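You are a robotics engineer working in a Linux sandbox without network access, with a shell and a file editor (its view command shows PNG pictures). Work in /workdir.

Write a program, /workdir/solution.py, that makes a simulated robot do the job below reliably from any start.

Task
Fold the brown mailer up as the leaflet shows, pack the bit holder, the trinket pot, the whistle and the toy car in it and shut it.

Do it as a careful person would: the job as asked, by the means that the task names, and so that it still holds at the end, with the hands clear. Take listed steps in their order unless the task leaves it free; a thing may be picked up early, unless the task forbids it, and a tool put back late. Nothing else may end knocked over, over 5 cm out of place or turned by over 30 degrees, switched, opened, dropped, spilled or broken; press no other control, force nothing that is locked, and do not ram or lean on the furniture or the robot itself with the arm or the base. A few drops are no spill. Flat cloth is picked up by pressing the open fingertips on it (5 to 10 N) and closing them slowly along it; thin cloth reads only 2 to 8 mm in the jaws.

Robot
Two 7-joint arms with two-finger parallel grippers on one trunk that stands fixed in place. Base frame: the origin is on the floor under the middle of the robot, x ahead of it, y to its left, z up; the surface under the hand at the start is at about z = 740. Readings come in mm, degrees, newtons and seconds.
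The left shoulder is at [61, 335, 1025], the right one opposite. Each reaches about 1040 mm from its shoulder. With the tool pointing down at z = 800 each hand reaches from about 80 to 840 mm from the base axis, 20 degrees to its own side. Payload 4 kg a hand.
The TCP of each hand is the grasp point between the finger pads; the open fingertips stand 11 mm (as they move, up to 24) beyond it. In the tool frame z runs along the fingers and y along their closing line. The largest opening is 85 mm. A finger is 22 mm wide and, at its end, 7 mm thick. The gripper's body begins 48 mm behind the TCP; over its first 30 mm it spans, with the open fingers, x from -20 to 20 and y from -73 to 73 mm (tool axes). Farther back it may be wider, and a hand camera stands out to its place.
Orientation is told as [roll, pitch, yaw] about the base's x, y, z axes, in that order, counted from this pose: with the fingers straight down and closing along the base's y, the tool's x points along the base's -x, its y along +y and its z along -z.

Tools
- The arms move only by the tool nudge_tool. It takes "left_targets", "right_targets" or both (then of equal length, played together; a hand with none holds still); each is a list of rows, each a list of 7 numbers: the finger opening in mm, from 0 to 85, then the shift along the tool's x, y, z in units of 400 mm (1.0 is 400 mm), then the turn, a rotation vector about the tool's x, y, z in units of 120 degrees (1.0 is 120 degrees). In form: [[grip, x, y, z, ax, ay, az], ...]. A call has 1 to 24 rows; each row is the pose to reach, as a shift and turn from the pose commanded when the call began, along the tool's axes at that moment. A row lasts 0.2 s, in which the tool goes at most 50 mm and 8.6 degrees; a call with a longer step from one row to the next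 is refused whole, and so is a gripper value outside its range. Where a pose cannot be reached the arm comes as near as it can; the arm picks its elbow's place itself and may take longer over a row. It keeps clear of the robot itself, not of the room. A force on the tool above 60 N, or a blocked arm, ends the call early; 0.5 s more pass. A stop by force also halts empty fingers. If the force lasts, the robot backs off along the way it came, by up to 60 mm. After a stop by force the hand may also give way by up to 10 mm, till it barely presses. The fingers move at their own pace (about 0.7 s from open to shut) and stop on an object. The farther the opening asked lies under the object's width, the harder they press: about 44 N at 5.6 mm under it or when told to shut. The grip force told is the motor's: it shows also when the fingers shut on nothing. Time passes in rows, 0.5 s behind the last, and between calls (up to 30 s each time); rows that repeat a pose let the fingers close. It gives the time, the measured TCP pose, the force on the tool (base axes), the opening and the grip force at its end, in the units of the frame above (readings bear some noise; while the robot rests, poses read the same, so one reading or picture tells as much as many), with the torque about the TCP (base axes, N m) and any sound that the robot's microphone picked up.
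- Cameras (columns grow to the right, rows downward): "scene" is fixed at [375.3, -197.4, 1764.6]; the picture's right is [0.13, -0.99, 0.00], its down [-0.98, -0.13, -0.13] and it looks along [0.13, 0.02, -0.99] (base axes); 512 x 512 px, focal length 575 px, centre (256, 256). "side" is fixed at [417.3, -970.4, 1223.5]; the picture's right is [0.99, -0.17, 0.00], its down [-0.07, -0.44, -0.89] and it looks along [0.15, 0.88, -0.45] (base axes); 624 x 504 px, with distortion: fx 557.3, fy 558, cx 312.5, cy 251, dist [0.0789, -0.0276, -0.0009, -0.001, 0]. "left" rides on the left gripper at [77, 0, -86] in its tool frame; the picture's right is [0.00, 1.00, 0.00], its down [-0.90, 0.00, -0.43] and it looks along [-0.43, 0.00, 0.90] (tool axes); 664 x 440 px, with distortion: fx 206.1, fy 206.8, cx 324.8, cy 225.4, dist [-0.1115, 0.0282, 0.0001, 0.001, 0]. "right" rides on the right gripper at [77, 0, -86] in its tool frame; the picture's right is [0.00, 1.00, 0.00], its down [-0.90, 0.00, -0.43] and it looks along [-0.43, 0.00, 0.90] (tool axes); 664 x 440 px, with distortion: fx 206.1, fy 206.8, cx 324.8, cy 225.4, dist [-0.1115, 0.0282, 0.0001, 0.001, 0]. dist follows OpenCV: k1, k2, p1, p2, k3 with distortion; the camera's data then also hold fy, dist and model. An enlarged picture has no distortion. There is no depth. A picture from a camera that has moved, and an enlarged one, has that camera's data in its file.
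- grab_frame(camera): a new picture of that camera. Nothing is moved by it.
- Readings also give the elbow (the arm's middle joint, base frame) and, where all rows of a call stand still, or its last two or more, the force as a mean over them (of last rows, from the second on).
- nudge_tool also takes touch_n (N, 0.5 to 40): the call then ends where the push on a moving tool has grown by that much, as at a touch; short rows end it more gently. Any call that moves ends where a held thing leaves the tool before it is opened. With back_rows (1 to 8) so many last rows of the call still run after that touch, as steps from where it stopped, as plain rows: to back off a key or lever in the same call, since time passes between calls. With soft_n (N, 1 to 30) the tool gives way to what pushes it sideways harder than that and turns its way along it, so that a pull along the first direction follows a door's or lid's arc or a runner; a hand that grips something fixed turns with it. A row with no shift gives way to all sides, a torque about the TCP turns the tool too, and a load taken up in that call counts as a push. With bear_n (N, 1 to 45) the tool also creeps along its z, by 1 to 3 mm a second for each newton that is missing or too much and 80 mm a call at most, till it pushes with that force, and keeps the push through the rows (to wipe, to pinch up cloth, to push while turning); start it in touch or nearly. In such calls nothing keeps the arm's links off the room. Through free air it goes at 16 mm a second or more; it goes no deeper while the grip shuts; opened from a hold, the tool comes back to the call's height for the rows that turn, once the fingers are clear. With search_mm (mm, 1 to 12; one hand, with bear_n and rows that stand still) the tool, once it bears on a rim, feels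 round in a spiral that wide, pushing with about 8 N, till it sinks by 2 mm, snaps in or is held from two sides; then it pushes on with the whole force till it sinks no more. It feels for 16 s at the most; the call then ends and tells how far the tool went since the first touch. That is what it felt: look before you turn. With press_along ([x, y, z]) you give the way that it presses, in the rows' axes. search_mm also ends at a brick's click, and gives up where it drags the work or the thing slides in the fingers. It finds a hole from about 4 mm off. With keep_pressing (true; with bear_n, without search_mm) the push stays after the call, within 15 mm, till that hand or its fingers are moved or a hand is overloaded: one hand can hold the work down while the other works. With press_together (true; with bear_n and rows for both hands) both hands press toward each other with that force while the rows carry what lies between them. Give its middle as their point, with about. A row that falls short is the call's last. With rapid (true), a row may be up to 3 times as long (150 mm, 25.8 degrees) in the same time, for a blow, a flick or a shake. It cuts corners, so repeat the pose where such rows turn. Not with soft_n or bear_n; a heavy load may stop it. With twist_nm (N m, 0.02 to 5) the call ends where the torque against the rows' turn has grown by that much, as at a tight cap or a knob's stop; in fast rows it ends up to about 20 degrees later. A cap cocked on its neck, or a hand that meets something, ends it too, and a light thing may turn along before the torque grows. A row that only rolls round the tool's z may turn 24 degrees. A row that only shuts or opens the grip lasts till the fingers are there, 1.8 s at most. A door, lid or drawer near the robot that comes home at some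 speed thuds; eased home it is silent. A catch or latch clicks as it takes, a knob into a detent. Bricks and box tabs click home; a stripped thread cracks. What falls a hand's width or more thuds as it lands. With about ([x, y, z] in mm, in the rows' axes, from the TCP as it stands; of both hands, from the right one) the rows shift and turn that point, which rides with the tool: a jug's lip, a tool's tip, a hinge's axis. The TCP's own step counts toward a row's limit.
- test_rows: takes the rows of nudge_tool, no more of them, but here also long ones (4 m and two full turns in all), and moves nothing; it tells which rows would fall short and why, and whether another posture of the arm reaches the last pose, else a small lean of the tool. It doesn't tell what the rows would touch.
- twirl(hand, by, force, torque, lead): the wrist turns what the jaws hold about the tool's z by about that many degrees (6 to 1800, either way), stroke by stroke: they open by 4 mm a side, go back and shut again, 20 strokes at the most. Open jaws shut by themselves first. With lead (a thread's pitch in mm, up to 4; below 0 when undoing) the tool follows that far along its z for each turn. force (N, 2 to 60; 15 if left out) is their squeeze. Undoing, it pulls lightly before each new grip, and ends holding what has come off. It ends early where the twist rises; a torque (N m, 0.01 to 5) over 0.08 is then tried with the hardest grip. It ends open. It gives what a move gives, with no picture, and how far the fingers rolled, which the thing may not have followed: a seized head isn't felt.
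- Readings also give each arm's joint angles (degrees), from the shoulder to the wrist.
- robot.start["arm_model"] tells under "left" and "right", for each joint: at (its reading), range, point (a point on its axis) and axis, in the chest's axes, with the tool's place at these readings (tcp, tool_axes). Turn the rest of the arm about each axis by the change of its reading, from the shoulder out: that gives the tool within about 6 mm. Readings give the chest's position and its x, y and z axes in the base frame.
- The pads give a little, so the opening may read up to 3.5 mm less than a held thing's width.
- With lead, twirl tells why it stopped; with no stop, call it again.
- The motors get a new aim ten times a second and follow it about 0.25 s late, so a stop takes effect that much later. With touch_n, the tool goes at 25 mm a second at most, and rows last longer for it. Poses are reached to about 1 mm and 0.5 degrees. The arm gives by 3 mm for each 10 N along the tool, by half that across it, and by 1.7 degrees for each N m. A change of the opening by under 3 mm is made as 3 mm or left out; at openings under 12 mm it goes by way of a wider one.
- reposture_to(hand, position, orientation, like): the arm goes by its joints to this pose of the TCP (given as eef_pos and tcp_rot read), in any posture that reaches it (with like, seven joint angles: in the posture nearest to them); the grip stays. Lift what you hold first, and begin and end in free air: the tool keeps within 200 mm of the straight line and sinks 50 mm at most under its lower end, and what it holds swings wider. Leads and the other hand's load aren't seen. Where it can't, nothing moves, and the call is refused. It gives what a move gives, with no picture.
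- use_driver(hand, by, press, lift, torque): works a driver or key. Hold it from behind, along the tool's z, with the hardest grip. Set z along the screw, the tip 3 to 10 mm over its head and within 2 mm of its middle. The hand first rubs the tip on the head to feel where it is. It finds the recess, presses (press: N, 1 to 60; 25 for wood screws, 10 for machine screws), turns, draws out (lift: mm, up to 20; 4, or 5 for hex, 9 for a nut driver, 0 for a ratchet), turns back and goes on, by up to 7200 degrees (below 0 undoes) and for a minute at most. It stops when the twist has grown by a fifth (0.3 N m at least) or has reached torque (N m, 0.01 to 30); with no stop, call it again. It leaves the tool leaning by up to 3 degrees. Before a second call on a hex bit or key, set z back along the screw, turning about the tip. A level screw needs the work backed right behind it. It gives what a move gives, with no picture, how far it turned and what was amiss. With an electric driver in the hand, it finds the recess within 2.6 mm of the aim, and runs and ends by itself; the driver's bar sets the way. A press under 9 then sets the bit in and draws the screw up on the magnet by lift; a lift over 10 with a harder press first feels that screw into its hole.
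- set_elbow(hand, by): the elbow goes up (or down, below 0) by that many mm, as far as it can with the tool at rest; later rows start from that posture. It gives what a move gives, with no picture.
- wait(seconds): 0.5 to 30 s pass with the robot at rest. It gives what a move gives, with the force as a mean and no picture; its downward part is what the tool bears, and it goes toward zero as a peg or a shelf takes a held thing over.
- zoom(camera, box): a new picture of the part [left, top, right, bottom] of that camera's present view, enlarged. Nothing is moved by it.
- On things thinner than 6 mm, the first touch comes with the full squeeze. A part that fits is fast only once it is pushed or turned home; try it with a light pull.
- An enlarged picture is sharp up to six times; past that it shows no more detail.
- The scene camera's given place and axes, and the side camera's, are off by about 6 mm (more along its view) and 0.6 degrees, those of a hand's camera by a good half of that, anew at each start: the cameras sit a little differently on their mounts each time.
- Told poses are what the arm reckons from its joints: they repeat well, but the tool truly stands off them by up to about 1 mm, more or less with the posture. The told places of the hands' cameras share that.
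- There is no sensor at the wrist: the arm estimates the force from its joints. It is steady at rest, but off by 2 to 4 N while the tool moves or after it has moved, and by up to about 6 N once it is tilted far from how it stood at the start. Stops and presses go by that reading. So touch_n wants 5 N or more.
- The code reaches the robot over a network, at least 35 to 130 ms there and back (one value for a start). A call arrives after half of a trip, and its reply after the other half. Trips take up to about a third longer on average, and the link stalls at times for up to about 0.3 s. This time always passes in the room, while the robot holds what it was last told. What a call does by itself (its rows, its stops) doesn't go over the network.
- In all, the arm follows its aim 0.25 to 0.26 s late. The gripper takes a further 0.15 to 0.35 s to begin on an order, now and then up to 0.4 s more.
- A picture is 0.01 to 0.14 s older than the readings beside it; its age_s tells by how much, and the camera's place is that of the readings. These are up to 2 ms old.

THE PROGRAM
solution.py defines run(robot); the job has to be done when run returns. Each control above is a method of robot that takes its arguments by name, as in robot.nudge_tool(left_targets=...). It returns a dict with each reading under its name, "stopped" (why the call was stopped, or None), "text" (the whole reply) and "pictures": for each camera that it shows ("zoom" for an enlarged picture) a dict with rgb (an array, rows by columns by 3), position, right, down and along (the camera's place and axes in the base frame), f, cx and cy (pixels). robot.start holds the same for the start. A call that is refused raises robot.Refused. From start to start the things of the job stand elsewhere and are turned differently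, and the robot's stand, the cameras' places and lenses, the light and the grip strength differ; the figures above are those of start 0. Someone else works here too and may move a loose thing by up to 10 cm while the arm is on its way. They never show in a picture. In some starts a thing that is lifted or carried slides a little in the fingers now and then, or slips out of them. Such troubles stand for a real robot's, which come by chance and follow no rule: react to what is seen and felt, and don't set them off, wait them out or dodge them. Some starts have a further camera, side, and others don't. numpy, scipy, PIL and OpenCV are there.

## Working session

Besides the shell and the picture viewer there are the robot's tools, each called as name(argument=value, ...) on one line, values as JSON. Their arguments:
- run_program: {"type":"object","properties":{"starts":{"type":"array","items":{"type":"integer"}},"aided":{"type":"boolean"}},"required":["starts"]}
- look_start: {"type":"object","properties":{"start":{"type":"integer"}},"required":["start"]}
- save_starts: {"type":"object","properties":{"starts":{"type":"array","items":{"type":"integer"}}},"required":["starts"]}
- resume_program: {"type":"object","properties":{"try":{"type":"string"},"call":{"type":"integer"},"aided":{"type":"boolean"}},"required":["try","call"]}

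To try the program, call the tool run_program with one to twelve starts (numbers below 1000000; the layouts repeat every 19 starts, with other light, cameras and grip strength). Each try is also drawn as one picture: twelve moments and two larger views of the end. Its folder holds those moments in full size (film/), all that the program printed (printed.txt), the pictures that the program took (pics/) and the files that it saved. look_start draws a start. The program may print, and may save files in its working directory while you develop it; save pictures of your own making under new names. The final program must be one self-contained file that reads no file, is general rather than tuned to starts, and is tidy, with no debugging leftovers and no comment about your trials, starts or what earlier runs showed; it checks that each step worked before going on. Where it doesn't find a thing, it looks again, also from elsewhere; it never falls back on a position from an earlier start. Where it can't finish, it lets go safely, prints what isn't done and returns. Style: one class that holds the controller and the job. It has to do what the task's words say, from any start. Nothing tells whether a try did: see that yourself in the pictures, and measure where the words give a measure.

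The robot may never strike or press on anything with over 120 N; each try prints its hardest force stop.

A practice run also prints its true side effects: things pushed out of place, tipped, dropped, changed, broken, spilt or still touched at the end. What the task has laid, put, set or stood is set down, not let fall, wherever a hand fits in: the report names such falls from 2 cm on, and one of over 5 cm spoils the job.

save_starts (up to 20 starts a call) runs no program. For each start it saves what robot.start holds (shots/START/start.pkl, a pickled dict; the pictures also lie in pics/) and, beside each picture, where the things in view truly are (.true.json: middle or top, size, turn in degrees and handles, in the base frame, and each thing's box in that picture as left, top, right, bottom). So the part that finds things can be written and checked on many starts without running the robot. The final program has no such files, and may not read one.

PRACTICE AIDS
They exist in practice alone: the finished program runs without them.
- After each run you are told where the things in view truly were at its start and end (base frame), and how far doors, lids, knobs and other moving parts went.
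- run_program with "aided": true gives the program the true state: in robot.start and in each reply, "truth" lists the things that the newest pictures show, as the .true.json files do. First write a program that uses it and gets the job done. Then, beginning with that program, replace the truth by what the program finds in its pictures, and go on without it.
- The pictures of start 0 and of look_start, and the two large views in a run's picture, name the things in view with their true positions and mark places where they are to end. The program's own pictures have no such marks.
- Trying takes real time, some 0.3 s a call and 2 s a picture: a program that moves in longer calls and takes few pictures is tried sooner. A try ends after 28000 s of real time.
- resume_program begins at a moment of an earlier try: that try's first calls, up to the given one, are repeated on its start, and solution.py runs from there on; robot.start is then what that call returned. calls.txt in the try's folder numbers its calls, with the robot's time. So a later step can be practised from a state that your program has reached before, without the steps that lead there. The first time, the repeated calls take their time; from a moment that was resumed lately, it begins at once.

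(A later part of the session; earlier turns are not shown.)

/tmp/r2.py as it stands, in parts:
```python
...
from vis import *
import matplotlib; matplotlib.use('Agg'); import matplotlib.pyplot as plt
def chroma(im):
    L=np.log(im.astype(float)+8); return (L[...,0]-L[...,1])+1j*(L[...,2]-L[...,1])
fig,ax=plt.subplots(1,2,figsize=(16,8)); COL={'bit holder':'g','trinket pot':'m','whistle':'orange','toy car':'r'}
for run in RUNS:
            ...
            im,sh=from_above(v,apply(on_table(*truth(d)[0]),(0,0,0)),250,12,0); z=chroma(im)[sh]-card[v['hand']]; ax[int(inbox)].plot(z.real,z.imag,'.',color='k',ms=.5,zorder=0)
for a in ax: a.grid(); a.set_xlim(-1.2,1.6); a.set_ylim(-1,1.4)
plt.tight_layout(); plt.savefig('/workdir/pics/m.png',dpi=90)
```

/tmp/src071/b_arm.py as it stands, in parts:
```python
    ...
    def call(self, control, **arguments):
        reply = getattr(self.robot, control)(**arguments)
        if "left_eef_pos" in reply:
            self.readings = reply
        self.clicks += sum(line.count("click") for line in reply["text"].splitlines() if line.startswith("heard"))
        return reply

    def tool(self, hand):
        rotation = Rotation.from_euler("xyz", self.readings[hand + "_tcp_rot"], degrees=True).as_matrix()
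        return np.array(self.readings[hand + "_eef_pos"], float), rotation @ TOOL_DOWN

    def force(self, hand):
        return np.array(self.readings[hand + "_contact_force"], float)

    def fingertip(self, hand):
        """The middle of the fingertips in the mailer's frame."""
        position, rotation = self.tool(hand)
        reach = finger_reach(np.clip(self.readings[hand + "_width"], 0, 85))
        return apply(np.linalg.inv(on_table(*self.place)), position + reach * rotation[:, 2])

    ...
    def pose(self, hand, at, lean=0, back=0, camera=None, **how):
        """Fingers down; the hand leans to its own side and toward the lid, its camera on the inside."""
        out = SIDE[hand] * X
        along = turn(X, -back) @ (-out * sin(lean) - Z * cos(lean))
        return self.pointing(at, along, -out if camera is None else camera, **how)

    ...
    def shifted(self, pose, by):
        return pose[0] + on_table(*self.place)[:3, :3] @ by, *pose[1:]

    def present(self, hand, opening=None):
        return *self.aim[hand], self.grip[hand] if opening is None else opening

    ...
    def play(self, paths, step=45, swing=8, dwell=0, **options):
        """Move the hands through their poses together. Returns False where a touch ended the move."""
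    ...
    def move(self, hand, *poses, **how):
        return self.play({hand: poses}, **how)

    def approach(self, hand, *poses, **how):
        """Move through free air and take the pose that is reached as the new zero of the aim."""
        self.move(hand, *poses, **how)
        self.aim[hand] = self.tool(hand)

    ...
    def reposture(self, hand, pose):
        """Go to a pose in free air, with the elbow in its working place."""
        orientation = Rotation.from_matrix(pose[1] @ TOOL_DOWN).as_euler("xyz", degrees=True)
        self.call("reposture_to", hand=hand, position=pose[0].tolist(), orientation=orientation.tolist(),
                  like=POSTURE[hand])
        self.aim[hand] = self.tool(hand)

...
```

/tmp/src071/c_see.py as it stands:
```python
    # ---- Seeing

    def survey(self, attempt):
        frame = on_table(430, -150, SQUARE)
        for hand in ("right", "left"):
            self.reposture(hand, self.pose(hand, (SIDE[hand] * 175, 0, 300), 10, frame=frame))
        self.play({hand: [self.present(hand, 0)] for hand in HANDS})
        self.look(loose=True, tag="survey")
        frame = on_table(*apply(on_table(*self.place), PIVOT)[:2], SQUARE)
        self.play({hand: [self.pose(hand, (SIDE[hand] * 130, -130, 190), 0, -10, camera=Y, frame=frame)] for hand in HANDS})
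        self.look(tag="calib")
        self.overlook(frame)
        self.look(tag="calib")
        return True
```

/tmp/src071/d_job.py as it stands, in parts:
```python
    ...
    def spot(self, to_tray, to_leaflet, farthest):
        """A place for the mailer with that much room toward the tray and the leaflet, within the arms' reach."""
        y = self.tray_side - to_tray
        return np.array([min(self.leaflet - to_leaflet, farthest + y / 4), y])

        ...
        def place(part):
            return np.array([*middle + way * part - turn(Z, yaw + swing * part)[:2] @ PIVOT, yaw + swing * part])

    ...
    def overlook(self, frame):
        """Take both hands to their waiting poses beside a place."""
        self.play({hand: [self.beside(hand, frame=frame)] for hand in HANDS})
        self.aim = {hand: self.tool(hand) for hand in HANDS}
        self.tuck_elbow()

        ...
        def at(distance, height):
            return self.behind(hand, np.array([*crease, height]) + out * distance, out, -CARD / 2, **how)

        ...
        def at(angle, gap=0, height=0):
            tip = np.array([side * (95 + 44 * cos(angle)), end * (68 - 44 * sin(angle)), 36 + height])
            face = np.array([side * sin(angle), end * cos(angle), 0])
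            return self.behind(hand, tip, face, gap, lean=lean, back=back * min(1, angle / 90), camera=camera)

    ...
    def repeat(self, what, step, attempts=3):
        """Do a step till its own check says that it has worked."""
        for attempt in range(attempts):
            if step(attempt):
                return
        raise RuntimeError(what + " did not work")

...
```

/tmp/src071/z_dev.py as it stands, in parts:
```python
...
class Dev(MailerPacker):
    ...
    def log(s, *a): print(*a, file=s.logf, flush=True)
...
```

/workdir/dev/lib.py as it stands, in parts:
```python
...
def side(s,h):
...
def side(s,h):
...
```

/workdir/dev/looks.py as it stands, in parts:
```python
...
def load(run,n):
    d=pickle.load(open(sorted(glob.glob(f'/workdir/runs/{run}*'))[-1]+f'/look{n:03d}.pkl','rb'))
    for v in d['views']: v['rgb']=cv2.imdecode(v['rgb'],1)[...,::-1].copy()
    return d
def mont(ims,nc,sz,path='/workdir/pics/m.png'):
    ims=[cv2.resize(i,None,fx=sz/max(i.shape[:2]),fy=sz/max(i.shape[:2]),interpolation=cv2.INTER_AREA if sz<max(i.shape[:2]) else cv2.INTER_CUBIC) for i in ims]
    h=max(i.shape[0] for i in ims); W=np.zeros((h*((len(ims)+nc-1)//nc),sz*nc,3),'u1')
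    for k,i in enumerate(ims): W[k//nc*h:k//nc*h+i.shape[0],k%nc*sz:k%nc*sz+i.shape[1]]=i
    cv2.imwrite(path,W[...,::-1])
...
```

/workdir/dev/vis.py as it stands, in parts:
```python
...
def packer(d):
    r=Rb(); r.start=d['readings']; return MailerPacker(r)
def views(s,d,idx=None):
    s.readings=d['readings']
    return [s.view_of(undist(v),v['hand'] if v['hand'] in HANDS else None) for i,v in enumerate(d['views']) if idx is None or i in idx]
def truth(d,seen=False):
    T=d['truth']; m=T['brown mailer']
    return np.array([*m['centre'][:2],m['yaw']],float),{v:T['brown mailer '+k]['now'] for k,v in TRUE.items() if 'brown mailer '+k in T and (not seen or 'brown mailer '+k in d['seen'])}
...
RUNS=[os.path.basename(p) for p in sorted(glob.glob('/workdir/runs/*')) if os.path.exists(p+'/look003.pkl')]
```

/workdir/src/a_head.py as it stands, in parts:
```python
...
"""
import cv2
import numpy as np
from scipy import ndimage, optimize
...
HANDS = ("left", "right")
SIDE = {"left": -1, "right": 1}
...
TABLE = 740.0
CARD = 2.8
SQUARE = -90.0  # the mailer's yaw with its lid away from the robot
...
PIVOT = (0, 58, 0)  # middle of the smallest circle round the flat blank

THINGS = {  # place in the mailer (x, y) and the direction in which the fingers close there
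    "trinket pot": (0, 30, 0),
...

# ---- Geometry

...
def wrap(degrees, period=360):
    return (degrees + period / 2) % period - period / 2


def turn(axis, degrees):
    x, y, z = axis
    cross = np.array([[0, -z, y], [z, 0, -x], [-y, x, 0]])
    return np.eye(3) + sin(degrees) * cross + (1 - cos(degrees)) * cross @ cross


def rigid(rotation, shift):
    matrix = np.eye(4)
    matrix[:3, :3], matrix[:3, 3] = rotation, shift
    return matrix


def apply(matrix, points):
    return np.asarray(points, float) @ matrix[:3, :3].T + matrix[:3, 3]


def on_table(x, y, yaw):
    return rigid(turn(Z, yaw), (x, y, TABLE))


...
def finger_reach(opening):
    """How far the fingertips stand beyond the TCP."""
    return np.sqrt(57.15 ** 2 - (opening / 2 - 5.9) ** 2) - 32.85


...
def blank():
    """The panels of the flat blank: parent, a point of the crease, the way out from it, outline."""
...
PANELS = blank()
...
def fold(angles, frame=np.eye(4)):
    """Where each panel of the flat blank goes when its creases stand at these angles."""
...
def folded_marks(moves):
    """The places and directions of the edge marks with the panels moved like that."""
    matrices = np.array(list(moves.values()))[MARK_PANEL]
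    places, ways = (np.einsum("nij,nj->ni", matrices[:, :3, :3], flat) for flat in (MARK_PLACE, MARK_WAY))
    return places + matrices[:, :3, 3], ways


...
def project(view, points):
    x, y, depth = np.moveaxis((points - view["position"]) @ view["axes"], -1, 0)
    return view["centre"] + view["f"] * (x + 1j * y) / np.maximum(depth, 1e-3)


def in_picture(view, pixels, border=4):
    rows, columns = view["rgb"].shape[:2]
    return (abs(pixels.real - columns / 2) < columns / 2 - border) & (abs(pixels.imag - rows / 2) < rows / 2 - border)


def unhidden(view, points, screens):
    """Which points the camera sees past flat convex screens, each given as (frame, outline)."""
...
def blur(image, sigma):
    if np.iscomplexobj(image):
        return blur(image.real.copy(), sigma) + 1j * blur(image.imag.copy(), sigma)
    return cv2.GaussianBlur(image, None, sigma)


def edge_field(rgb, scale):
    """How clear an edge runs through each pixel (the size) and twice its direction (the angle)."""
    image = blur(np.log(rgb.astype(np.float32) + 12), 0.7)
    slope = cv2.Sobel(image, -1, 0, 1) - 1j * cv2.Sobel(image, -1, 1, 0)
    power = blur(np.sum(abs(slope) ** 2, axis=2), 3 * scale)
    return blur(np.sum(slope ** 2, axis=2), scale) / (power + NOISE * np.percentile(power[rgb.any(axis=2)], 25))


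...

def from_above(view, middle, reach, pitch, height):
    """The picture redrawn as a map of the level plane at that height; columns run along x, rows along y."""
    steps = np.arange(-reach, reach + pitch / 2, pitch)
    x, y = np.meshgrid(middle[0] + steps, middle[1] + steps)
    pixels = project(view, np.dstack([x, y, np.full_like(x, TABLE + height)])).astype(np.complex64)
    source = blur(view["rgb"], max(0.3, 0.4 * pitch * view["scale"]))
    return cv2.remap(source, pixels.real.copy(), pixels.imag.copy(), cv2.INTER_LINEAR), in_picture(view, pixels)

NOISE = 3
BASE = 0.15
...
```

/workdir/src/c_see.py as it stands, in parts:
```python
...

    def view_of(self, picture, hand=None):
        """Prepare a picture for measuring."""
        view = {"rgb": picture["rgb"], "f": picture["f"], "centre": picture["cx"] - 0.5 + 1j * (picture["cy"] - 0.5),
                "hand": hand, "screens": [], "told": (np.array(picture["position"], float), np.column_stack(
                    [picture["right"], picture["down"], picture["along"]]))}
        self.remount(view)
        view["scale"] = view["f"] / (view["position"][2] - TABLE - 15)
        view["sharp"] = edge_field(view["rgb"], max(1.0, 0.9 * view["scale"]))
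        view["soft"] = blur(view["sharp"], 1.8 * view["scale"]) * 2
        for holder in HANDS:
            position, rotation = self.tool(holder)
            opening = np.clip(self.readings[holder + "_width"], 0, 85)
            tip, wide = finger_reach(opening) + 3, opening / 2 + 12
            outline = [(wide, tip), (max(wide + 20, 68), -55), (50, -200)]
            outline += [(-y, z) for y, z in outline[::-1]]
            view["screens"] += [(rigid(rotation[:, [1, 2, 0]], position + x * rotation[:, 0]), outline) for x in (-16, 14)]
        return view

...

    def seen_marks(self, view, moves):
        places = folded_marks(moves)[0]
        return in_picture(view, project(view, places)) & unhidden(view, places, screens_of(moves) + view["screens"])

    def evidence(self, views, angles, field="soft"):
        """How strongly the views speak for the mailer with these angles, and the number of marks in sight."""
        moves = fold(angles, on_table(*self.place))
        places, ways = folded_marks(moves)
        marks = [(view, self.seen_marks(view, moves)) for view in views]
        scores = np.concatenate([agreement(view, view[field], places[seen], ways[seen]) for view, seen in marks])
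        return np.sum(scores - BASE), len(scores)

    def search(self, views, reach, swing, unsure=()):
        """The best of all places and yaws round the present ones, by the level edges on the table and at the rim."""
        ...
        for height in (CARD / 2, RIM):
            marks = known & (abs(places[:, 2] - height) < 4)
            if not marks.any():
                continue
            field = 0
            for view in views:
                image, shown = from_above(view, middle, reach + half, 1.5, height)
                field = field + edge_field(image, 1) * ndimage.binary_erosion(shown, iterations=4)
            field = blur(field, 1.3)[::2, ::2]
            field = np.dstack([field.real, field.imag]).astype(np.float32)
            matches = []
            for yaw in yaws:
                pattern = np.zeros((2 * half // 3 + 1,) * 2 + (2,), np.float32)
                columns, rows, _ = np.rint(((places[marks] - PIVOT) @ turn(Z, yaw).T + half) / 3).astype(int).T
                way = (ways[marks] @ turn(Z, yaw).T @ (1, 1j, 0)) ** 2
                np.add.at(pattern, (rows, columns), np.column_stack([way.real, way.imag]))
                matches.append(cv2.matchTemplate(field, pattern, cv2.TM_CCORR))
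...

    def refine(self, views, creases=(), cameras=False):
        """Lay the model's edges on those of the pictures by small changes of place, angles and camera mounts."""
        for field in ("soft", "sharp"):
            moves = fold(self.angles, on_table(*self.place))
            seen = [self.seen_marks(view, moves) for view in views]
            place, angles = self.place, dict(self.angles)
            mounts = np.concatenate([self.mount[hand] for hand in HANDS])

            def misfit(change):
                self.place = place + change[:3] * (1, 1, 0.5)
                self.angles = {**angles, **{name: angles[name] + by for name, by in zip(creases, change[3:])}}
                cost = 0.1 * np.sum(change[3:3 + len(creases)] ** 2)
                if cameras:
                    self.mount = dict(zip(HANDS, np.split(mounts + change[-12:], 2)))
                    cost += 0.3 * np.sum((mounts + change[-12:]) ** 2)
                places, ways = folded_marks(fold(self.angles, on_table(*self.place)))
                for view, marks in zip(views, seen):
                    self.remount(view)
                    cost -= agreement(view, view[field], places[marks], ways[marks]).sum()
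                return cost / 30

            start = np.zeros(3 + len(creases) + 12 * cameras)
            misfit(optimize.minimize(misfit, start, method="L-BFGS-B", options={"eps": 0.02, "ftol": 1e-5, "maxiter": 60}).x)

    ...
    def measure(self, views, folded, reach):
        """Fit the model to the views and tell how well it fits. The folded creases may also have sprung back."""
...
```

View /workdir/pics/m.png

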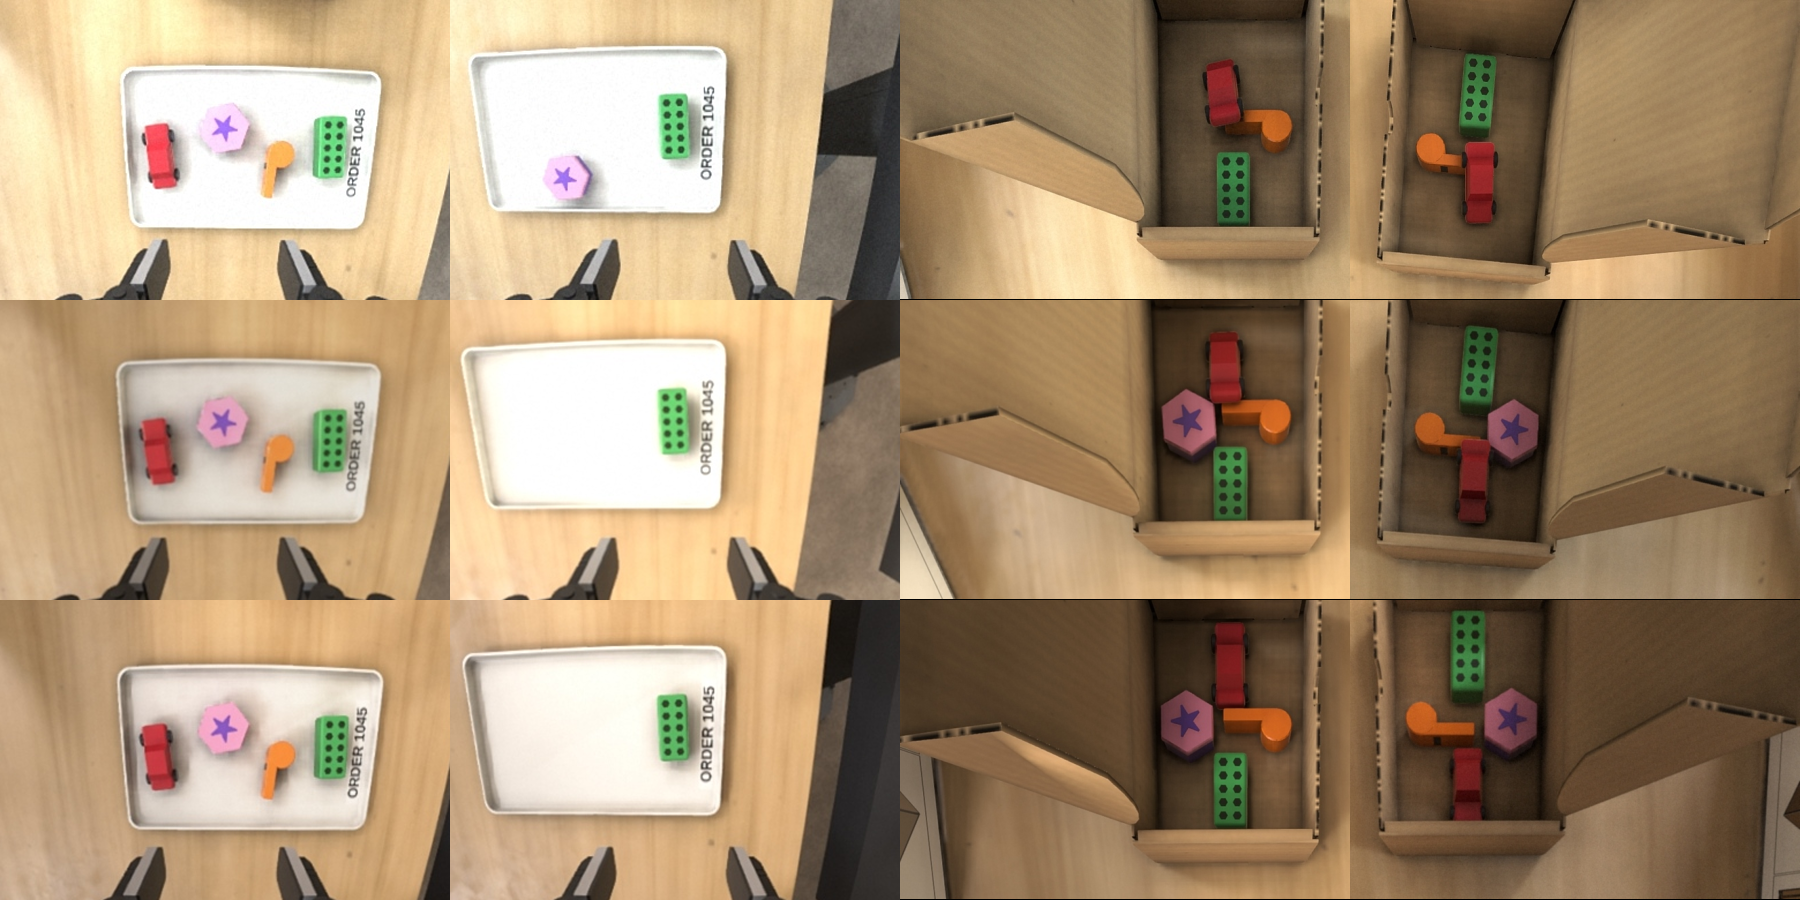

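```bash
cd /workdir; python3 - <<'E'
s=open('/tmp/r2.py').read()
s=s.replace("import matplotlib; matplotlib.use('Agg'); import matplotlib.pyplot as plt","""
class Ax:
    def __init__(s):
        s.im=np.full((600,700,3),255,'u1')
        for k in np.arange(-1.2,1.7,.2):
            c=(0,0,0) if abs(k)<.01 else (220,220,220); cv2.line(s.im,s.p(k,-1),s.p(k,1.4),c); cv2.line(s.im,s.p(-1.2,k),s.p(1.6,k),c)
            cv2.putText(s.im,'%.1f'%k,s.p(k,-.98),0,.4,(0,0,0)); cv2.putText(s.im,'%.1f'%k,s.p(-1.19,k),0,.4,(0,0,0))
    def p(s,x,y): return int((x+1.2)*250),int((1.4-y)*250)
    def plot(s,X,Y,_,color,ms,zorder=1):
        for x,y in zip(X,Y): cv2.circle(s.im,s.p(x,y),int(ms>1),{'g':(0,160,0),'m':(220,0,220),'orange':(255,150,0),'r':(255,0,0),'k':(0,0,0)}[color],-1)
""").replace("fig,ax=plt.subplots(1,2,figsize=(16,8))","ax=[Ax(),Ax()]")
s=s[:s.index('for a in ax')]+"mont([a.im for a in ax],2,700)\n"
open('/tmp/r2.py','w').write(s)
E
python3 /tmp/r2.py
```

```text
068_start0 {'left': np.complex128(0.2-0.24j), 'right': np.complex128(0.19-0.21j)}
068_start11 {'left': np.complex128(0.16-0.28j), 'right': np.complex128(0.21-0.3j)}
068_start17 {'left': np.complex128(0.17-0.27j), 'right': np.complex128(0.15-0.27j)}
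068_start8 {'left': np.complex128(0.15-0.25j), 'right': np.complex128(0.13-0.22j)}
069_start13 {'left': np.complex128(0.19-0.29j), 'right': np.complex128(0.3-0.34j)}
069_start14 {'left': np.complex128(0.33-0.3j), 'right': np.complex128(0.14-0.2j)}
069_start17 {'left': np.complex128(0.17-0.27j), 'right': np.complex128(0.15-0.27j)}
069_start8 {'left': np.complex128(0.15-0.25j), 'right': np.complex128(0.13-0.22j)}
071_start19 {'left': np.complex128(0.13-0.22j), 'right': np.complex128(0.17-0.27j)}
071_start27 {'left': np.complex128(0.19-0.27j), 'right': np.complex128(0.18-0.25j)}
071_start29 {'left': np.complex128(0.18-0.28j), 'right': np.complex128(0.16-0.24j)}
071_start32 {'left': np.complex128(0.2-0.28j), 'right': np.complex128(0.2-0.27j)}
```

View /workdir/pics/m.png

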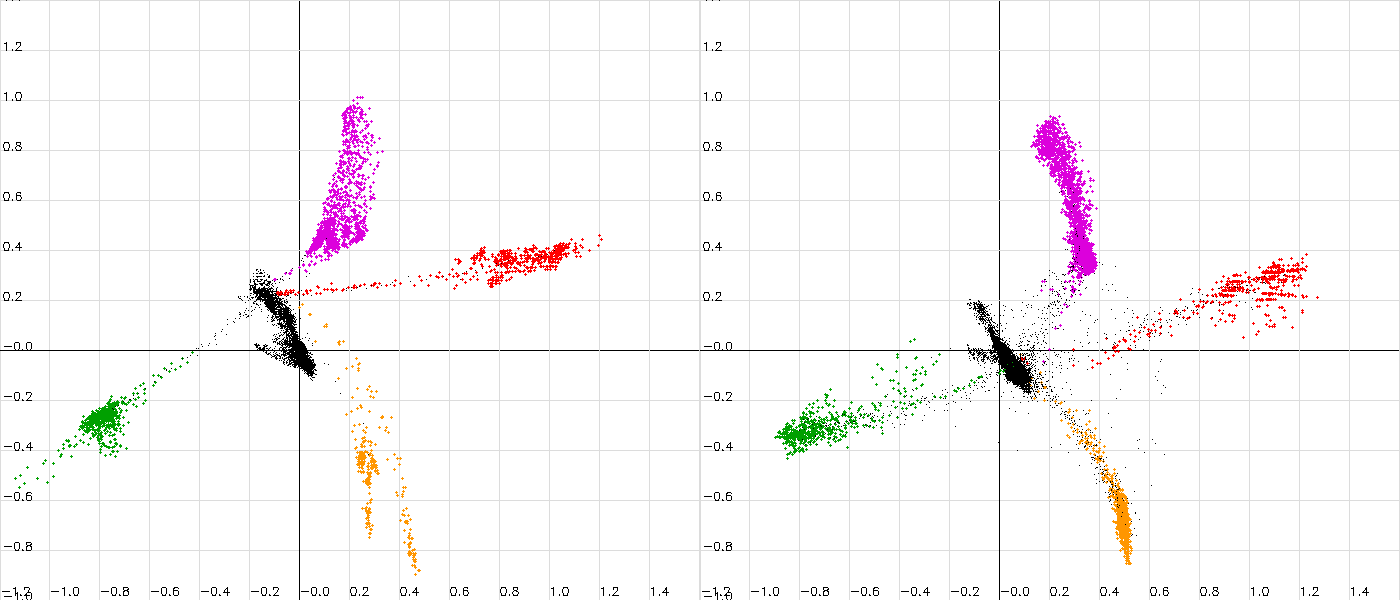

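```bash
cd /workdir; mkdir -p /tmp/src072; cp src/* /tmp/src072/; python3 - <<'E'
import re
p='/workdir/src/a_head.py'; s=open(p).read()
s=s.replace('''import cv2
import numpy''','''from contextlib import contextmanager

import cv2
import numpy''')
a=s.index('THINGS = {'); b=s.index('# ---- Geometry')
s=s[:a]+'''TRAY = [(-120, -75), (120, -75), (120, 75), (-120, 75), (-120, -75)]  # outlines with the pale side on their left
LEAFLET = [(0, 200), (0, -200)]

# A tint is log(red / green) + i log(blue / green), counted from that of the flat blank.
BACKGROUND = (-0.15 + 0.24j, 0, 0.1 - 0.14j)
THINGS = {  # tint, width in the jaws, place in the mailer (x, y) and the hand's yaw there
    "bit holder": (-0.7 - 0.25j, 26, (-50, -1), 0),
    "trinket pot": (0.15 + 0.48j, 40, (0, 30), -90),
    "whistle": (0.3 - 0.5j, 24, (2, -22), -90),
    "toy car": (0.9 + 0.3j, 24, (51, -1), 0),
}

CHANCE, DOUBTFUL, GOOD = 0.15, 0.33, 0.45  # mean agreement between the model's edges and a picture's


'''+s[b:]
s=s.replace("(power + NOISE * np.percentile(power[rgb.any(axis=2)], 25))","(power + 3 * np.percentile(power[rgb.any(axis=2)], 25))")
a=s.index('def from_above'); 
s=s[:a]+'''def tint_of(rgb):
    red, green, blue = np.moveaxis(np.log(rgb.astype(np.float32) + 8), -1, 0)
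    return red - green + 1j * (blue - green)


def from_above(view, middle, reach, pitch, height):
    """The picture redrawn as a map of a level plane (columns along x, rows along y), and the part of it in sight."""
    steps = np.arange(-reach, reach + pitch / 2, pitch)
    x, y = np.meshgrid(middle[0] + steps, middle[1] + steps)
    points = np.dstack([x, y, np.full_like(x, TABLE + height)])
    pixels = project(view, points).astype(np.complex64)
    source = blur(view["rgb"], max(0.3, 0.4 * pitch * view["scale"]))
    clear = unhidden(view, points[::4, ::4].reshape(-1, 3), view["screens"]).reshape(points[::4, ::4].shape[:2])
    shown = in_picture(view, pixels) & clear.repeat(4, 0).repeat(4, 1)[:len(steps), :len(steps)]
    return cv2.remap(source, pixels.real.copy(), pixels.imag.copy(), cv2.INTER_LINEAR), shown


def match(field, places, ways, yaws, half, power):
    """For each yaw and shift, how well a pattern of marks fits a map of directions with cells of 3 mm."""
    field = np.dstack([field.real, field.imag]).astype(np.float32)
    votes = []
    for yaw in yaws:
        spin = np.exp(1j * np.radians(yaw))
        cells, turned = (places * spin + half * (1 + 1j)) / 3, (ways * spin) ** power
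        pattern = np.zeros((2 * half // 3 + 1,) * 2 + (2,), np.float32)
        np.add.at(pattern, (np.rint(cells.imag).astype(int), np.rint(cells.real).astype(int)),
                  np.column_stack([turned.real, turned.imag]))
        votes.append(cv2.matchTemplate(field, pattern, cv2.TM_CCORR))
    return np.array(votes)


def peak(votes, middle, reach, yaws):
    index, row, column = np.unravel_index(np.argmax(votes), votes.shape)
    return middle + 3 * np.array([column, row]) - reach, yaws[index]


def find_pale(views, outline, middle, reach, height):
    """Points along the outline of something paler than the table, or None if it is not in sight."""
    corners = np.array(outline) @ (1, 1j)
    sides = [np.linspace(start, end, int(abs(end - start) / 3)) for start, end in zip(corners, corners[1:])]
    places = np.concatenate(sides)
    ways = np.concatenate([1j * np.gradient(side) / abs(side[1] - side[0]) for side in sides])
    half, yaws = 3 * int(abs(places).max() / 3 + 2), np.arange(-40, 41, 2)
    field = 0
    for view in views:
        image, shown = from_above(view, middle, reach + half, 3, height)
        tint = tint_of(image)
        down, across = np.gradient(blur(tint.imag - tint.real, 1))
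        field = field + (across + 1j * down) * ndimage.binary_erosion(shown, iterations=3)
    votes = match(field / np.maximum(abs(field), 0.06), places, ways, yaws, half, 1)
    if votes.max() < 40:
        return None
    middle, yaw = peak(votes, middle, reach, yaws)
    return apply(on_table(*middle, yaw), np.column_stack([places.real, places.imag, 0 * places.real]))[:, :2]


class MailerPacker:
    """The controller of both arms and the job that it does."""

    def __init__(self, robot):
        self.robot = robot
        self.readings = robot.start
        self.aim = {hand: self.tool(hand) for hand in HANDS}
        self.grip = {hand: 85.0 for hand in HANDS}
        self.carrying = False
        self.clicks = 0
        self.lens = {hand: self.camera(robot.start["pictures"][hand], self.into_tool(hand)) for hand in HANDS}
        self.mount = {hand: np.zeros(6) for hand in HANDS}
        self.card_tint = {}
        self.place = np.array([0.0, 0.0, SQUARE])
        self.angles = dict.fromkeys(PANELS, 0.0)
        self.tray = self.leaflet = None

'''
open(p,'w').write(s)

p='/workdir/src/b_arm.py'; s=open(p).read()
s=s.replace('''    def force(self, hand):''','''    def into_tool(self, hand):
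        position, rotation = self.tool(hand)
        return np.linalg.inv(rigid(rotation, position))

    def opening(self, hand):
        return float(np.clip(self.readings[hand + "_width"], 0, 85))

    def force(self, hand):''')
s=s.replace('''        reach = finger_reach(np.clip(self.readings[hand + "_width"], 0, 85))
        return apply(np.linalg.inv(on_table(*self.place)), position + reach * rotation[:, 2])''','''        return apply(np.linalg.inv(on_table(*self.place)), position + finger_reach(self.opening(hand)) * rotation[:, 2])''')
s=s.rstrip('\n')+'''

    def let_go(self):
        """Set down what is carried, open the jaws that hold something and draw both hands back."""
        self.aim = {hand: self.tool(hand) for hand in HANDS}
        loaded, self.carrying = self.carrying and self.opening("left") > 10, False
        if loaded:
            self.move("left", self.shifted(self.present("left"), -self.fingertip("left")[2] * Z), step=5, touch_n=8)
        for hand in sorted(HANDS, key=self.opening, reverse=True):
            if self.opening(hand) > self.grip[hand] + 1:
                self.move(hand, self.present(hand, min(85, self.opening(hand) + 20)), dwell=3)
            position, rotation, opening = self.present(hand)
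            if self.fingertip(hand)[2] < 160 or opening > 0:
                self.approach(hand, (position - 70 * rotation[:, 2], rotation, opening), step=25)

'''
open(p,'w').write(s)

p='/workdir/src/c_see.py'; s=open(p).read()
a=s.index('    def view_of'); b=s.index('    def seen_marks')
s=s[:a]+'''    @staticmethod
    def camera(picture, frame=np.eye(4)):
        """A picture with its camera's data, told in another frame if one is given."""
        axes = np.column_stack([picture["right"], picture["down"], picture["along"]])
        return {"rgb": picture["rgb"], "f": picture["f"], "centre": picture["cx"] - 0.5 + 1j * (picture["cy"] - 0.5),
                "position": apply(frame, picture["position"]), "axes": frame[:3, :3] @ axes}

    def snap(self, hand, points=None, margin=0):
        """A view from a hand: all that lies above the gripper in its picture, or enlarged on these points."""
        rows, columns = self.lens[hand]["rgb"].shape[:2]
        box = whole = np.array([0, 0, columns, 0.8 * rows])
        if points is not None:
            points = np.vstack([points + margin * way for way in (X + Y, X - Y, Y - X, -X - Y)])
            pixels = project(self.lens[hand], apply(self.into_tool(hand), points))
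            box = np.clip([pixels.real.min(), pixels.imag.min(), pixels.real.max(), pixels.imag.max()], 0, np.tile(whole[2:], 2))
        box = box if min(box[2:] - box[:2]) > 50 else whole
        return self.view_of(self.call("zoom", camera=hand, box=box.astype(int).tolist())["pictures"]["zoom"], hand)

    def view_of(self, picture, hand):
        """Prepare a picture for measuring: its edges, and the grippers that hide a part of it."""
        view = self.camera(picture)
        view.update(hand=hand, told=(view["position"], view["axes"]), screens=[])
        self.remount(view)
        view["scale"] = view["f"] / (view["position"][2] - TABLE - 15)
        view["sharp"] = edge_field(view["rgb"], max(1.0, 0.9 * view["scale"]))
        view["soft"] = blur(view["sharp"], 1.8 * view["scale"]) * 2
        for holder in HANDS:
            position, rotation = self.tool(holder)
            tip, wide = finger_reach(self.opening(holder)) + 3, self.opening(holder) / 2 + 12
            outline = [(wide, tip), (max(wide + 20, 68), -55), (50, -200)]
            outline += [(-y, z) for y, z in outline[::-1]]
            view["screens"] += [(rigid(rotation[:, [1, 2, 0]], position + x * rotation[:, 0]), outline) for x in (-16, 14)]
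        return view

    def remount(self, view):
        """Correct a camera's told place by what is known of how it sits on its mount."""
        position, axes = view["told"]
        error = self.mount[view["hand"]]
        view["position"] = position + axes @ error[:3]
        view["axes"] = axes @ Rotation.from_rotvec(error[3:] / 300).as_matrix()

'''+s[b:]
s=s.replace("scores - BASE","scores - CHANCE")
a=s.index("            field = blur(field, 1.3)[::2, ::2]"); b=s.index("    def refine")
s=s[:a]+'''            flat = (1, 1j, 0)
            votes += match(blur(field, 1.3)[::2, ::2], (places[marks] - PIVOT) @ flat, ways[marks] @ flat, yaws, half, 2)
        middle, yaw = peak(votes, middle, reach, yaws)
        return np.array([*middle - turn(Z, yaw)[:2] @ PIVOT, wrap(yaw)])

'''+s[b:]
s=s.rstrip('\n')+'''

    def look(self, folded=(), loose=False):
        """Measure where the mailer lies and how far these creases are folded; search wider if it fits badly."""
        folded, before, outcomes = dict(folded), (self.place, self.angles), []
        marks = folded_marks(fold({**self.angles, **folded}, on_table(*self.place)))[0]
        for reach in (60 if loose else 21, 135):
            self.place, self.angles = before
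            views = [self.snap(hand, marks, reach * 0.7) for hand in HANDS]
            outcomes.append((self.measure(views, folded, reach), self.place, self.angles, views))
            if outcomes[-1][0] > GOOD:
                break
        quality, self.place, self.angles, views = max(outcomes, key=lambda outcome: outcome[0])
        if quality < DOUBTFUL:
            self.place, self.angles = before
            raise RuntimeError("the mailer is not seen clearly")
        return views

    def survey(self, attempt):
        """Find the blank, the tray and the leaflet, and learn from the blank how the cameras sit."""
        lookout = np.array([(430, -150), (480, -50), (400, -250)][attempt % 3])
        for hand in ("right", "left"):
            self.reposture(hand, self.pose(hand, (SIDE[hand] * 175, 0, 300), 10, frame=on_table(*lookout, SQUARE)))
        self.play({hand: [self.present(hand, 0)] for hand in HANDS})
        wide = [self.snap(hand) for hand in HANDS]
        self.place = np.array([*lookout - (PIVOT[1], 0), SQUARE])
        self.place = self.search(wide, 210, 180)
        views, first = self.look(), self.place
        middle = apply(on_table(*self.place), PIVOT)[:2]
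        frame = on_table(*middle, SQUARE)
        self.play({hand: [self.pose(hand, (SIDE[hand] * 130, -130, 190), 0, -10, camera=Y, frame=frame)] for hand in HANDS})
        views += self.look()
        wide.append(self.snap("left"))
        self.overlook(frame)
        views += self.look()
        if np.linalg.norm(self.place[:2] - first[:2]) > 8:
            return False
        self.refine(views, cameras=True)
        for view in views[-2:]:
            image, shown = from_above(view, middle, 90, 3, CARD)
            self.card_tint[view["hand"]] = tint_of(np.median(image[shown], axis=0))
        self.tray = find_pale(wide, TRAY, middle + (0, 330), 180, 12)
        self.leaflet = find_pale(wide[:2], LEAFLET, middle + (300, 0), 180, 0)
        return self.tray is not None and self.leaflet is not None

    def things_in(self, view, middle, reach):
        """The things that a view shows round a place: for each, the points that it covers and its thickest spot."""
        image, shown = from_above(view, middle, reach, 1, 13)
        tints = np.array([*(tint for tint, *_ in THINGS.values()), *BACKGROUND]) + self.card_tint[view["hand"]]
        nearest = np.argmin(abs(tint_of(image)[..., None] - tints), axis=2)
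        found = {}
        for number, name in enumerate(THINGS):
            mask = ndimage.binary_fill_holes(ndimage.binary_closing(shown & (nearest == number), iterations=2))
            labels, _ = ndimage.label(ndimage.binary_opening(mask, iterations=2))
            sizes = np.bincount(labels.ravel())
            for label in np.argsort(sizes):
                if 300 < sizes[label] < 3000:
                    points = np.argwhere(labels == label)[:, ::-1] + middle - reach
                    depth = ndimage.distance_transform_edt(labels == label)[labels == label]
                    if np.ptp(points, axis=0).max() < 90 and points[:, 0].max() < self.leaflet[:, 0].min():
                        found[name] = points, np.average(points, axis=0, weights=depth ** 4)
        return found

'''
open(p,'w').write(s)
E
sed -i 's/^def views(s,d,idx=None):/def views(s,d,idx=None):/; s/v\[.hand.\] if v\[.hand.\] in HANDS else None) for i,v in enumerate(d\[.views.\]) if idx is None or i in idx\]/v["hand"] if v["hand"] in HANDS else "left") for i,v in enumerate(d["views"]) if idx is None or i in idx]/' dev/vis.py
sed -i "s/r=Rb(); r.start=d\['readings'\]; return MailerPacker(r)/r=Rb(); r.start={**d['readings'],'pictures':{h:d['views'][0] for h in HANDS}}; return MailerPacker(r)/" dev/vis.py
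cat > /tmp/r3.py <<'E'
import sys; sys.path.insert(0,'/workdir/dev')
from vis import *
ims=[]
for run in RUNS:
    d=load(run,1); s=packer(d); V=views(s,d,(0,1)); tp,_=truth(d); t0=time.time()
    s.place=np.array([430-58.,-150,SQUARE]); s.place=s.search(V,210,180); t1=time.time()
    mid=apply(on_table(*tp),PIVOT)[:2]
    tray=find_pale(V,TRAY,mid+(0,330),180,12); leaf=find_pale(V,LEAFLET,mid+(300,0),180,0); t=d['truth']['order tray']
    print(run,(s.place-tp).round(1),'tray',(tray.mean(0)-t['centre'][:2]).round(1),(np.array(t['centre'][:2])-mid).round(),'leaf',(leaf[[0,-1]]-t['centre'][:2]).round().tolist(),'%.1f %.1f'%(t1-t0,time.time()-t1))
    im,sh=from_above(V[0],mid+(60,100),420,3,0); im2,sh2=from_above(V[1],mid+(60,100),420,3,0); im[~sh&sh2]=im2[~sh&sh2]
    for p in np.vstack([tray,leaf])[::2]: cv2.circle(im,tuple(((p-mid-(60,100)+420)/3).round().astype(int).tolist()),0,(255,0,0))
    ims.append(im.transpose(1,0,2)[::-1,::-1])
mont(ims,4,380)
E
python3 /tmp/r3.py
```

```text
068_start0 [-1.7  3.  -0.5] tray [-0.9 -4.3] [ 67. 304.] leaf [[271.0, -161.0], [285.0, -561.0]] 2.0 0.4
068_start11 [-1.9 -4.   1. ] tray [ 2. -5.] [ 70. 296.] leaf [[233.0, -127.0], [275.0, -525.0]] 1.8 0.6
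068_start17 [-5.8  1.4  0.5] tray [-6.1  0. ] [ 21. 306.] leaf [[270.0, -136.0], [270.0, -536.0]] 1.7 0.3
068_start8 [ 1.4 -2.8  0.5] tray [ 2.4 -4.7] [-38. 410.] leaf [[290.0, -177.0], [290.0, -577.0]] 1.6 0.4Traceback (most recent call last):
  File "/tmp/r3.py", line 9, in <module>
    print(run,(s.place-tp).round(1),'tray',(tray.mean(0)-t['centre'][:2]).round(1),(np.array(t['centre'][:2])-mid).round(),'leaf',(leaf[[0,-1]]-t['centre'][:2]).round().tolist(),'%.1f %.1f'%(t1-t0,time.time()-t1))
                                            ^^^^^^^^^
AttributeError: 'NoneType' object has no attribute 'mean'
```

View /workdir/pics/m.png

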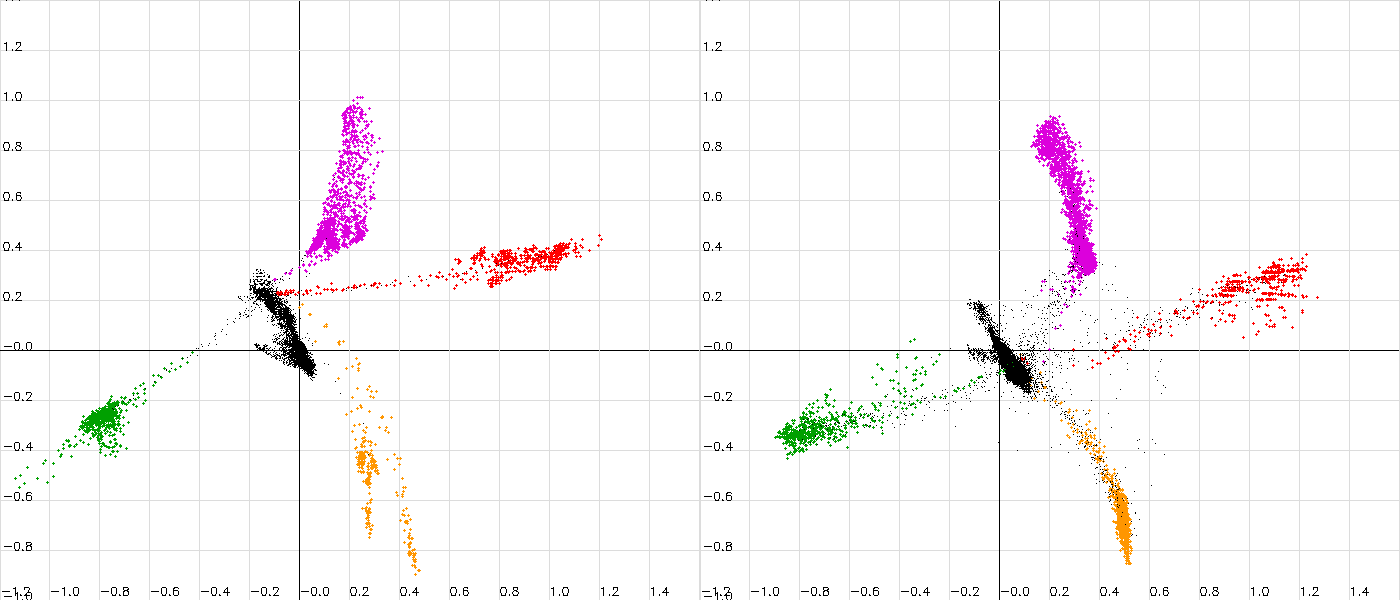

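```bash
cd /workdir; python3 - <<'E'
s=open('/tmp/r3.py').read()
s=s.replace("for run in RUNS:","_m=G['match']\ndef m(*a):\n    v=_m(*a)\n    if a[-1]==1: print('votes %.0f'%v.max(),end=' '); return v*3\n    return v\nG['match']=m\nfor run in RUNS:")
s=s.replace("tray=find_pale(V,","tray=find_pale(V+views(s,load(run,2),(0,)),")
open('/tmp/r3.py','w').write(s)
E
python3 /tmp/r3.py
```

```text
votes 189 votes 133 068_start0 [-1.7  3.  -0.5] tray [-0.9 -4.3] [ 67. 304.] leaf [[271.0, -161.0], [285.0, -561.0]] 2.1 0.4
votes 137 votes 133 068_start11 [-1.9 -4.   1. ] tray [ 2. -5.] [ 70. 296.] leaf [[233.0, -127.0], [275.0, -525.0]] 1.6 0.4
votes 182 votes 133 068_start17 [-5.8  1.4  0.5] tray [-6.1 -3. ] [ 21. 306.] leaf [[270.0, -136.0], [270.0, -536.0]] 1.7 0.5
votes 119 votes 133 068_start8 [ 1.4 -2.8  0.5] tray [ 2.4 -4.7] [-38. 410.] leaf [[290.0, -177.0], [290.0, -577.0]] 1.9 0.4
votes 63 votes 133 069_start13 [-1.1  8.8  0. ] tray [ 1.1 -9.8] [ 35. 370.] leaf [[272.0, -158.0], [258.0, -558.0]] 1.9 0.6
votes 87 votes 133 069_start14 [ 2.1 -0.8 -1. ] tray [ -0.1 -12.8] [ 39. 379.] leaf [[275.0, -158.0], [289.0, -558.0]] 2.4 0.7
votes 182 votes 133 069_start17 [-5.8  1.4  0.5] tray [-6.1 -3. ] [ 21. 306.] leaf [[270.0, -133.0], [270.0, -533.0]] 2.5 0.7
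votes 119 votes 133 069_start8 [ 1.4 -2.8  0.5] tray [ 2.4 -4.7] [-38. 410.] leaf [[290.0, -180.0], [290.0, -580.0]] 2.1 0.5
votes 191 votes 133 071_start19 [-1.7 -3.  -0.5] tray [-0.9 -4.3] [ 67. 304.] leaf [[268.0, -164.0], [282.0, -564.0]] 1.9 0.5
votes 116 votes 133 071_start27 [ 2.   4.6 -1. ] tray [ 5.4 -4.7] [-38. 410.] leaf [[280.0, -180.0], [294.0, -580.0]] 1.8 0.4
votes 105 votes 133 071_start29 [-1. -3.  0.] tray [ 5. -3.] [ 22. 342.] leaf [[235.0, -180.0], [345.0, -564.0]] 1.7 0.5
votes 44 votes 133 071_start32 [1.9 5.8 0. ] tray [ 1.1 -6.8] [ 35. 370.] leaf [[282.0, -161.0], [254.0, -560.0]] 1.7 0.4
```

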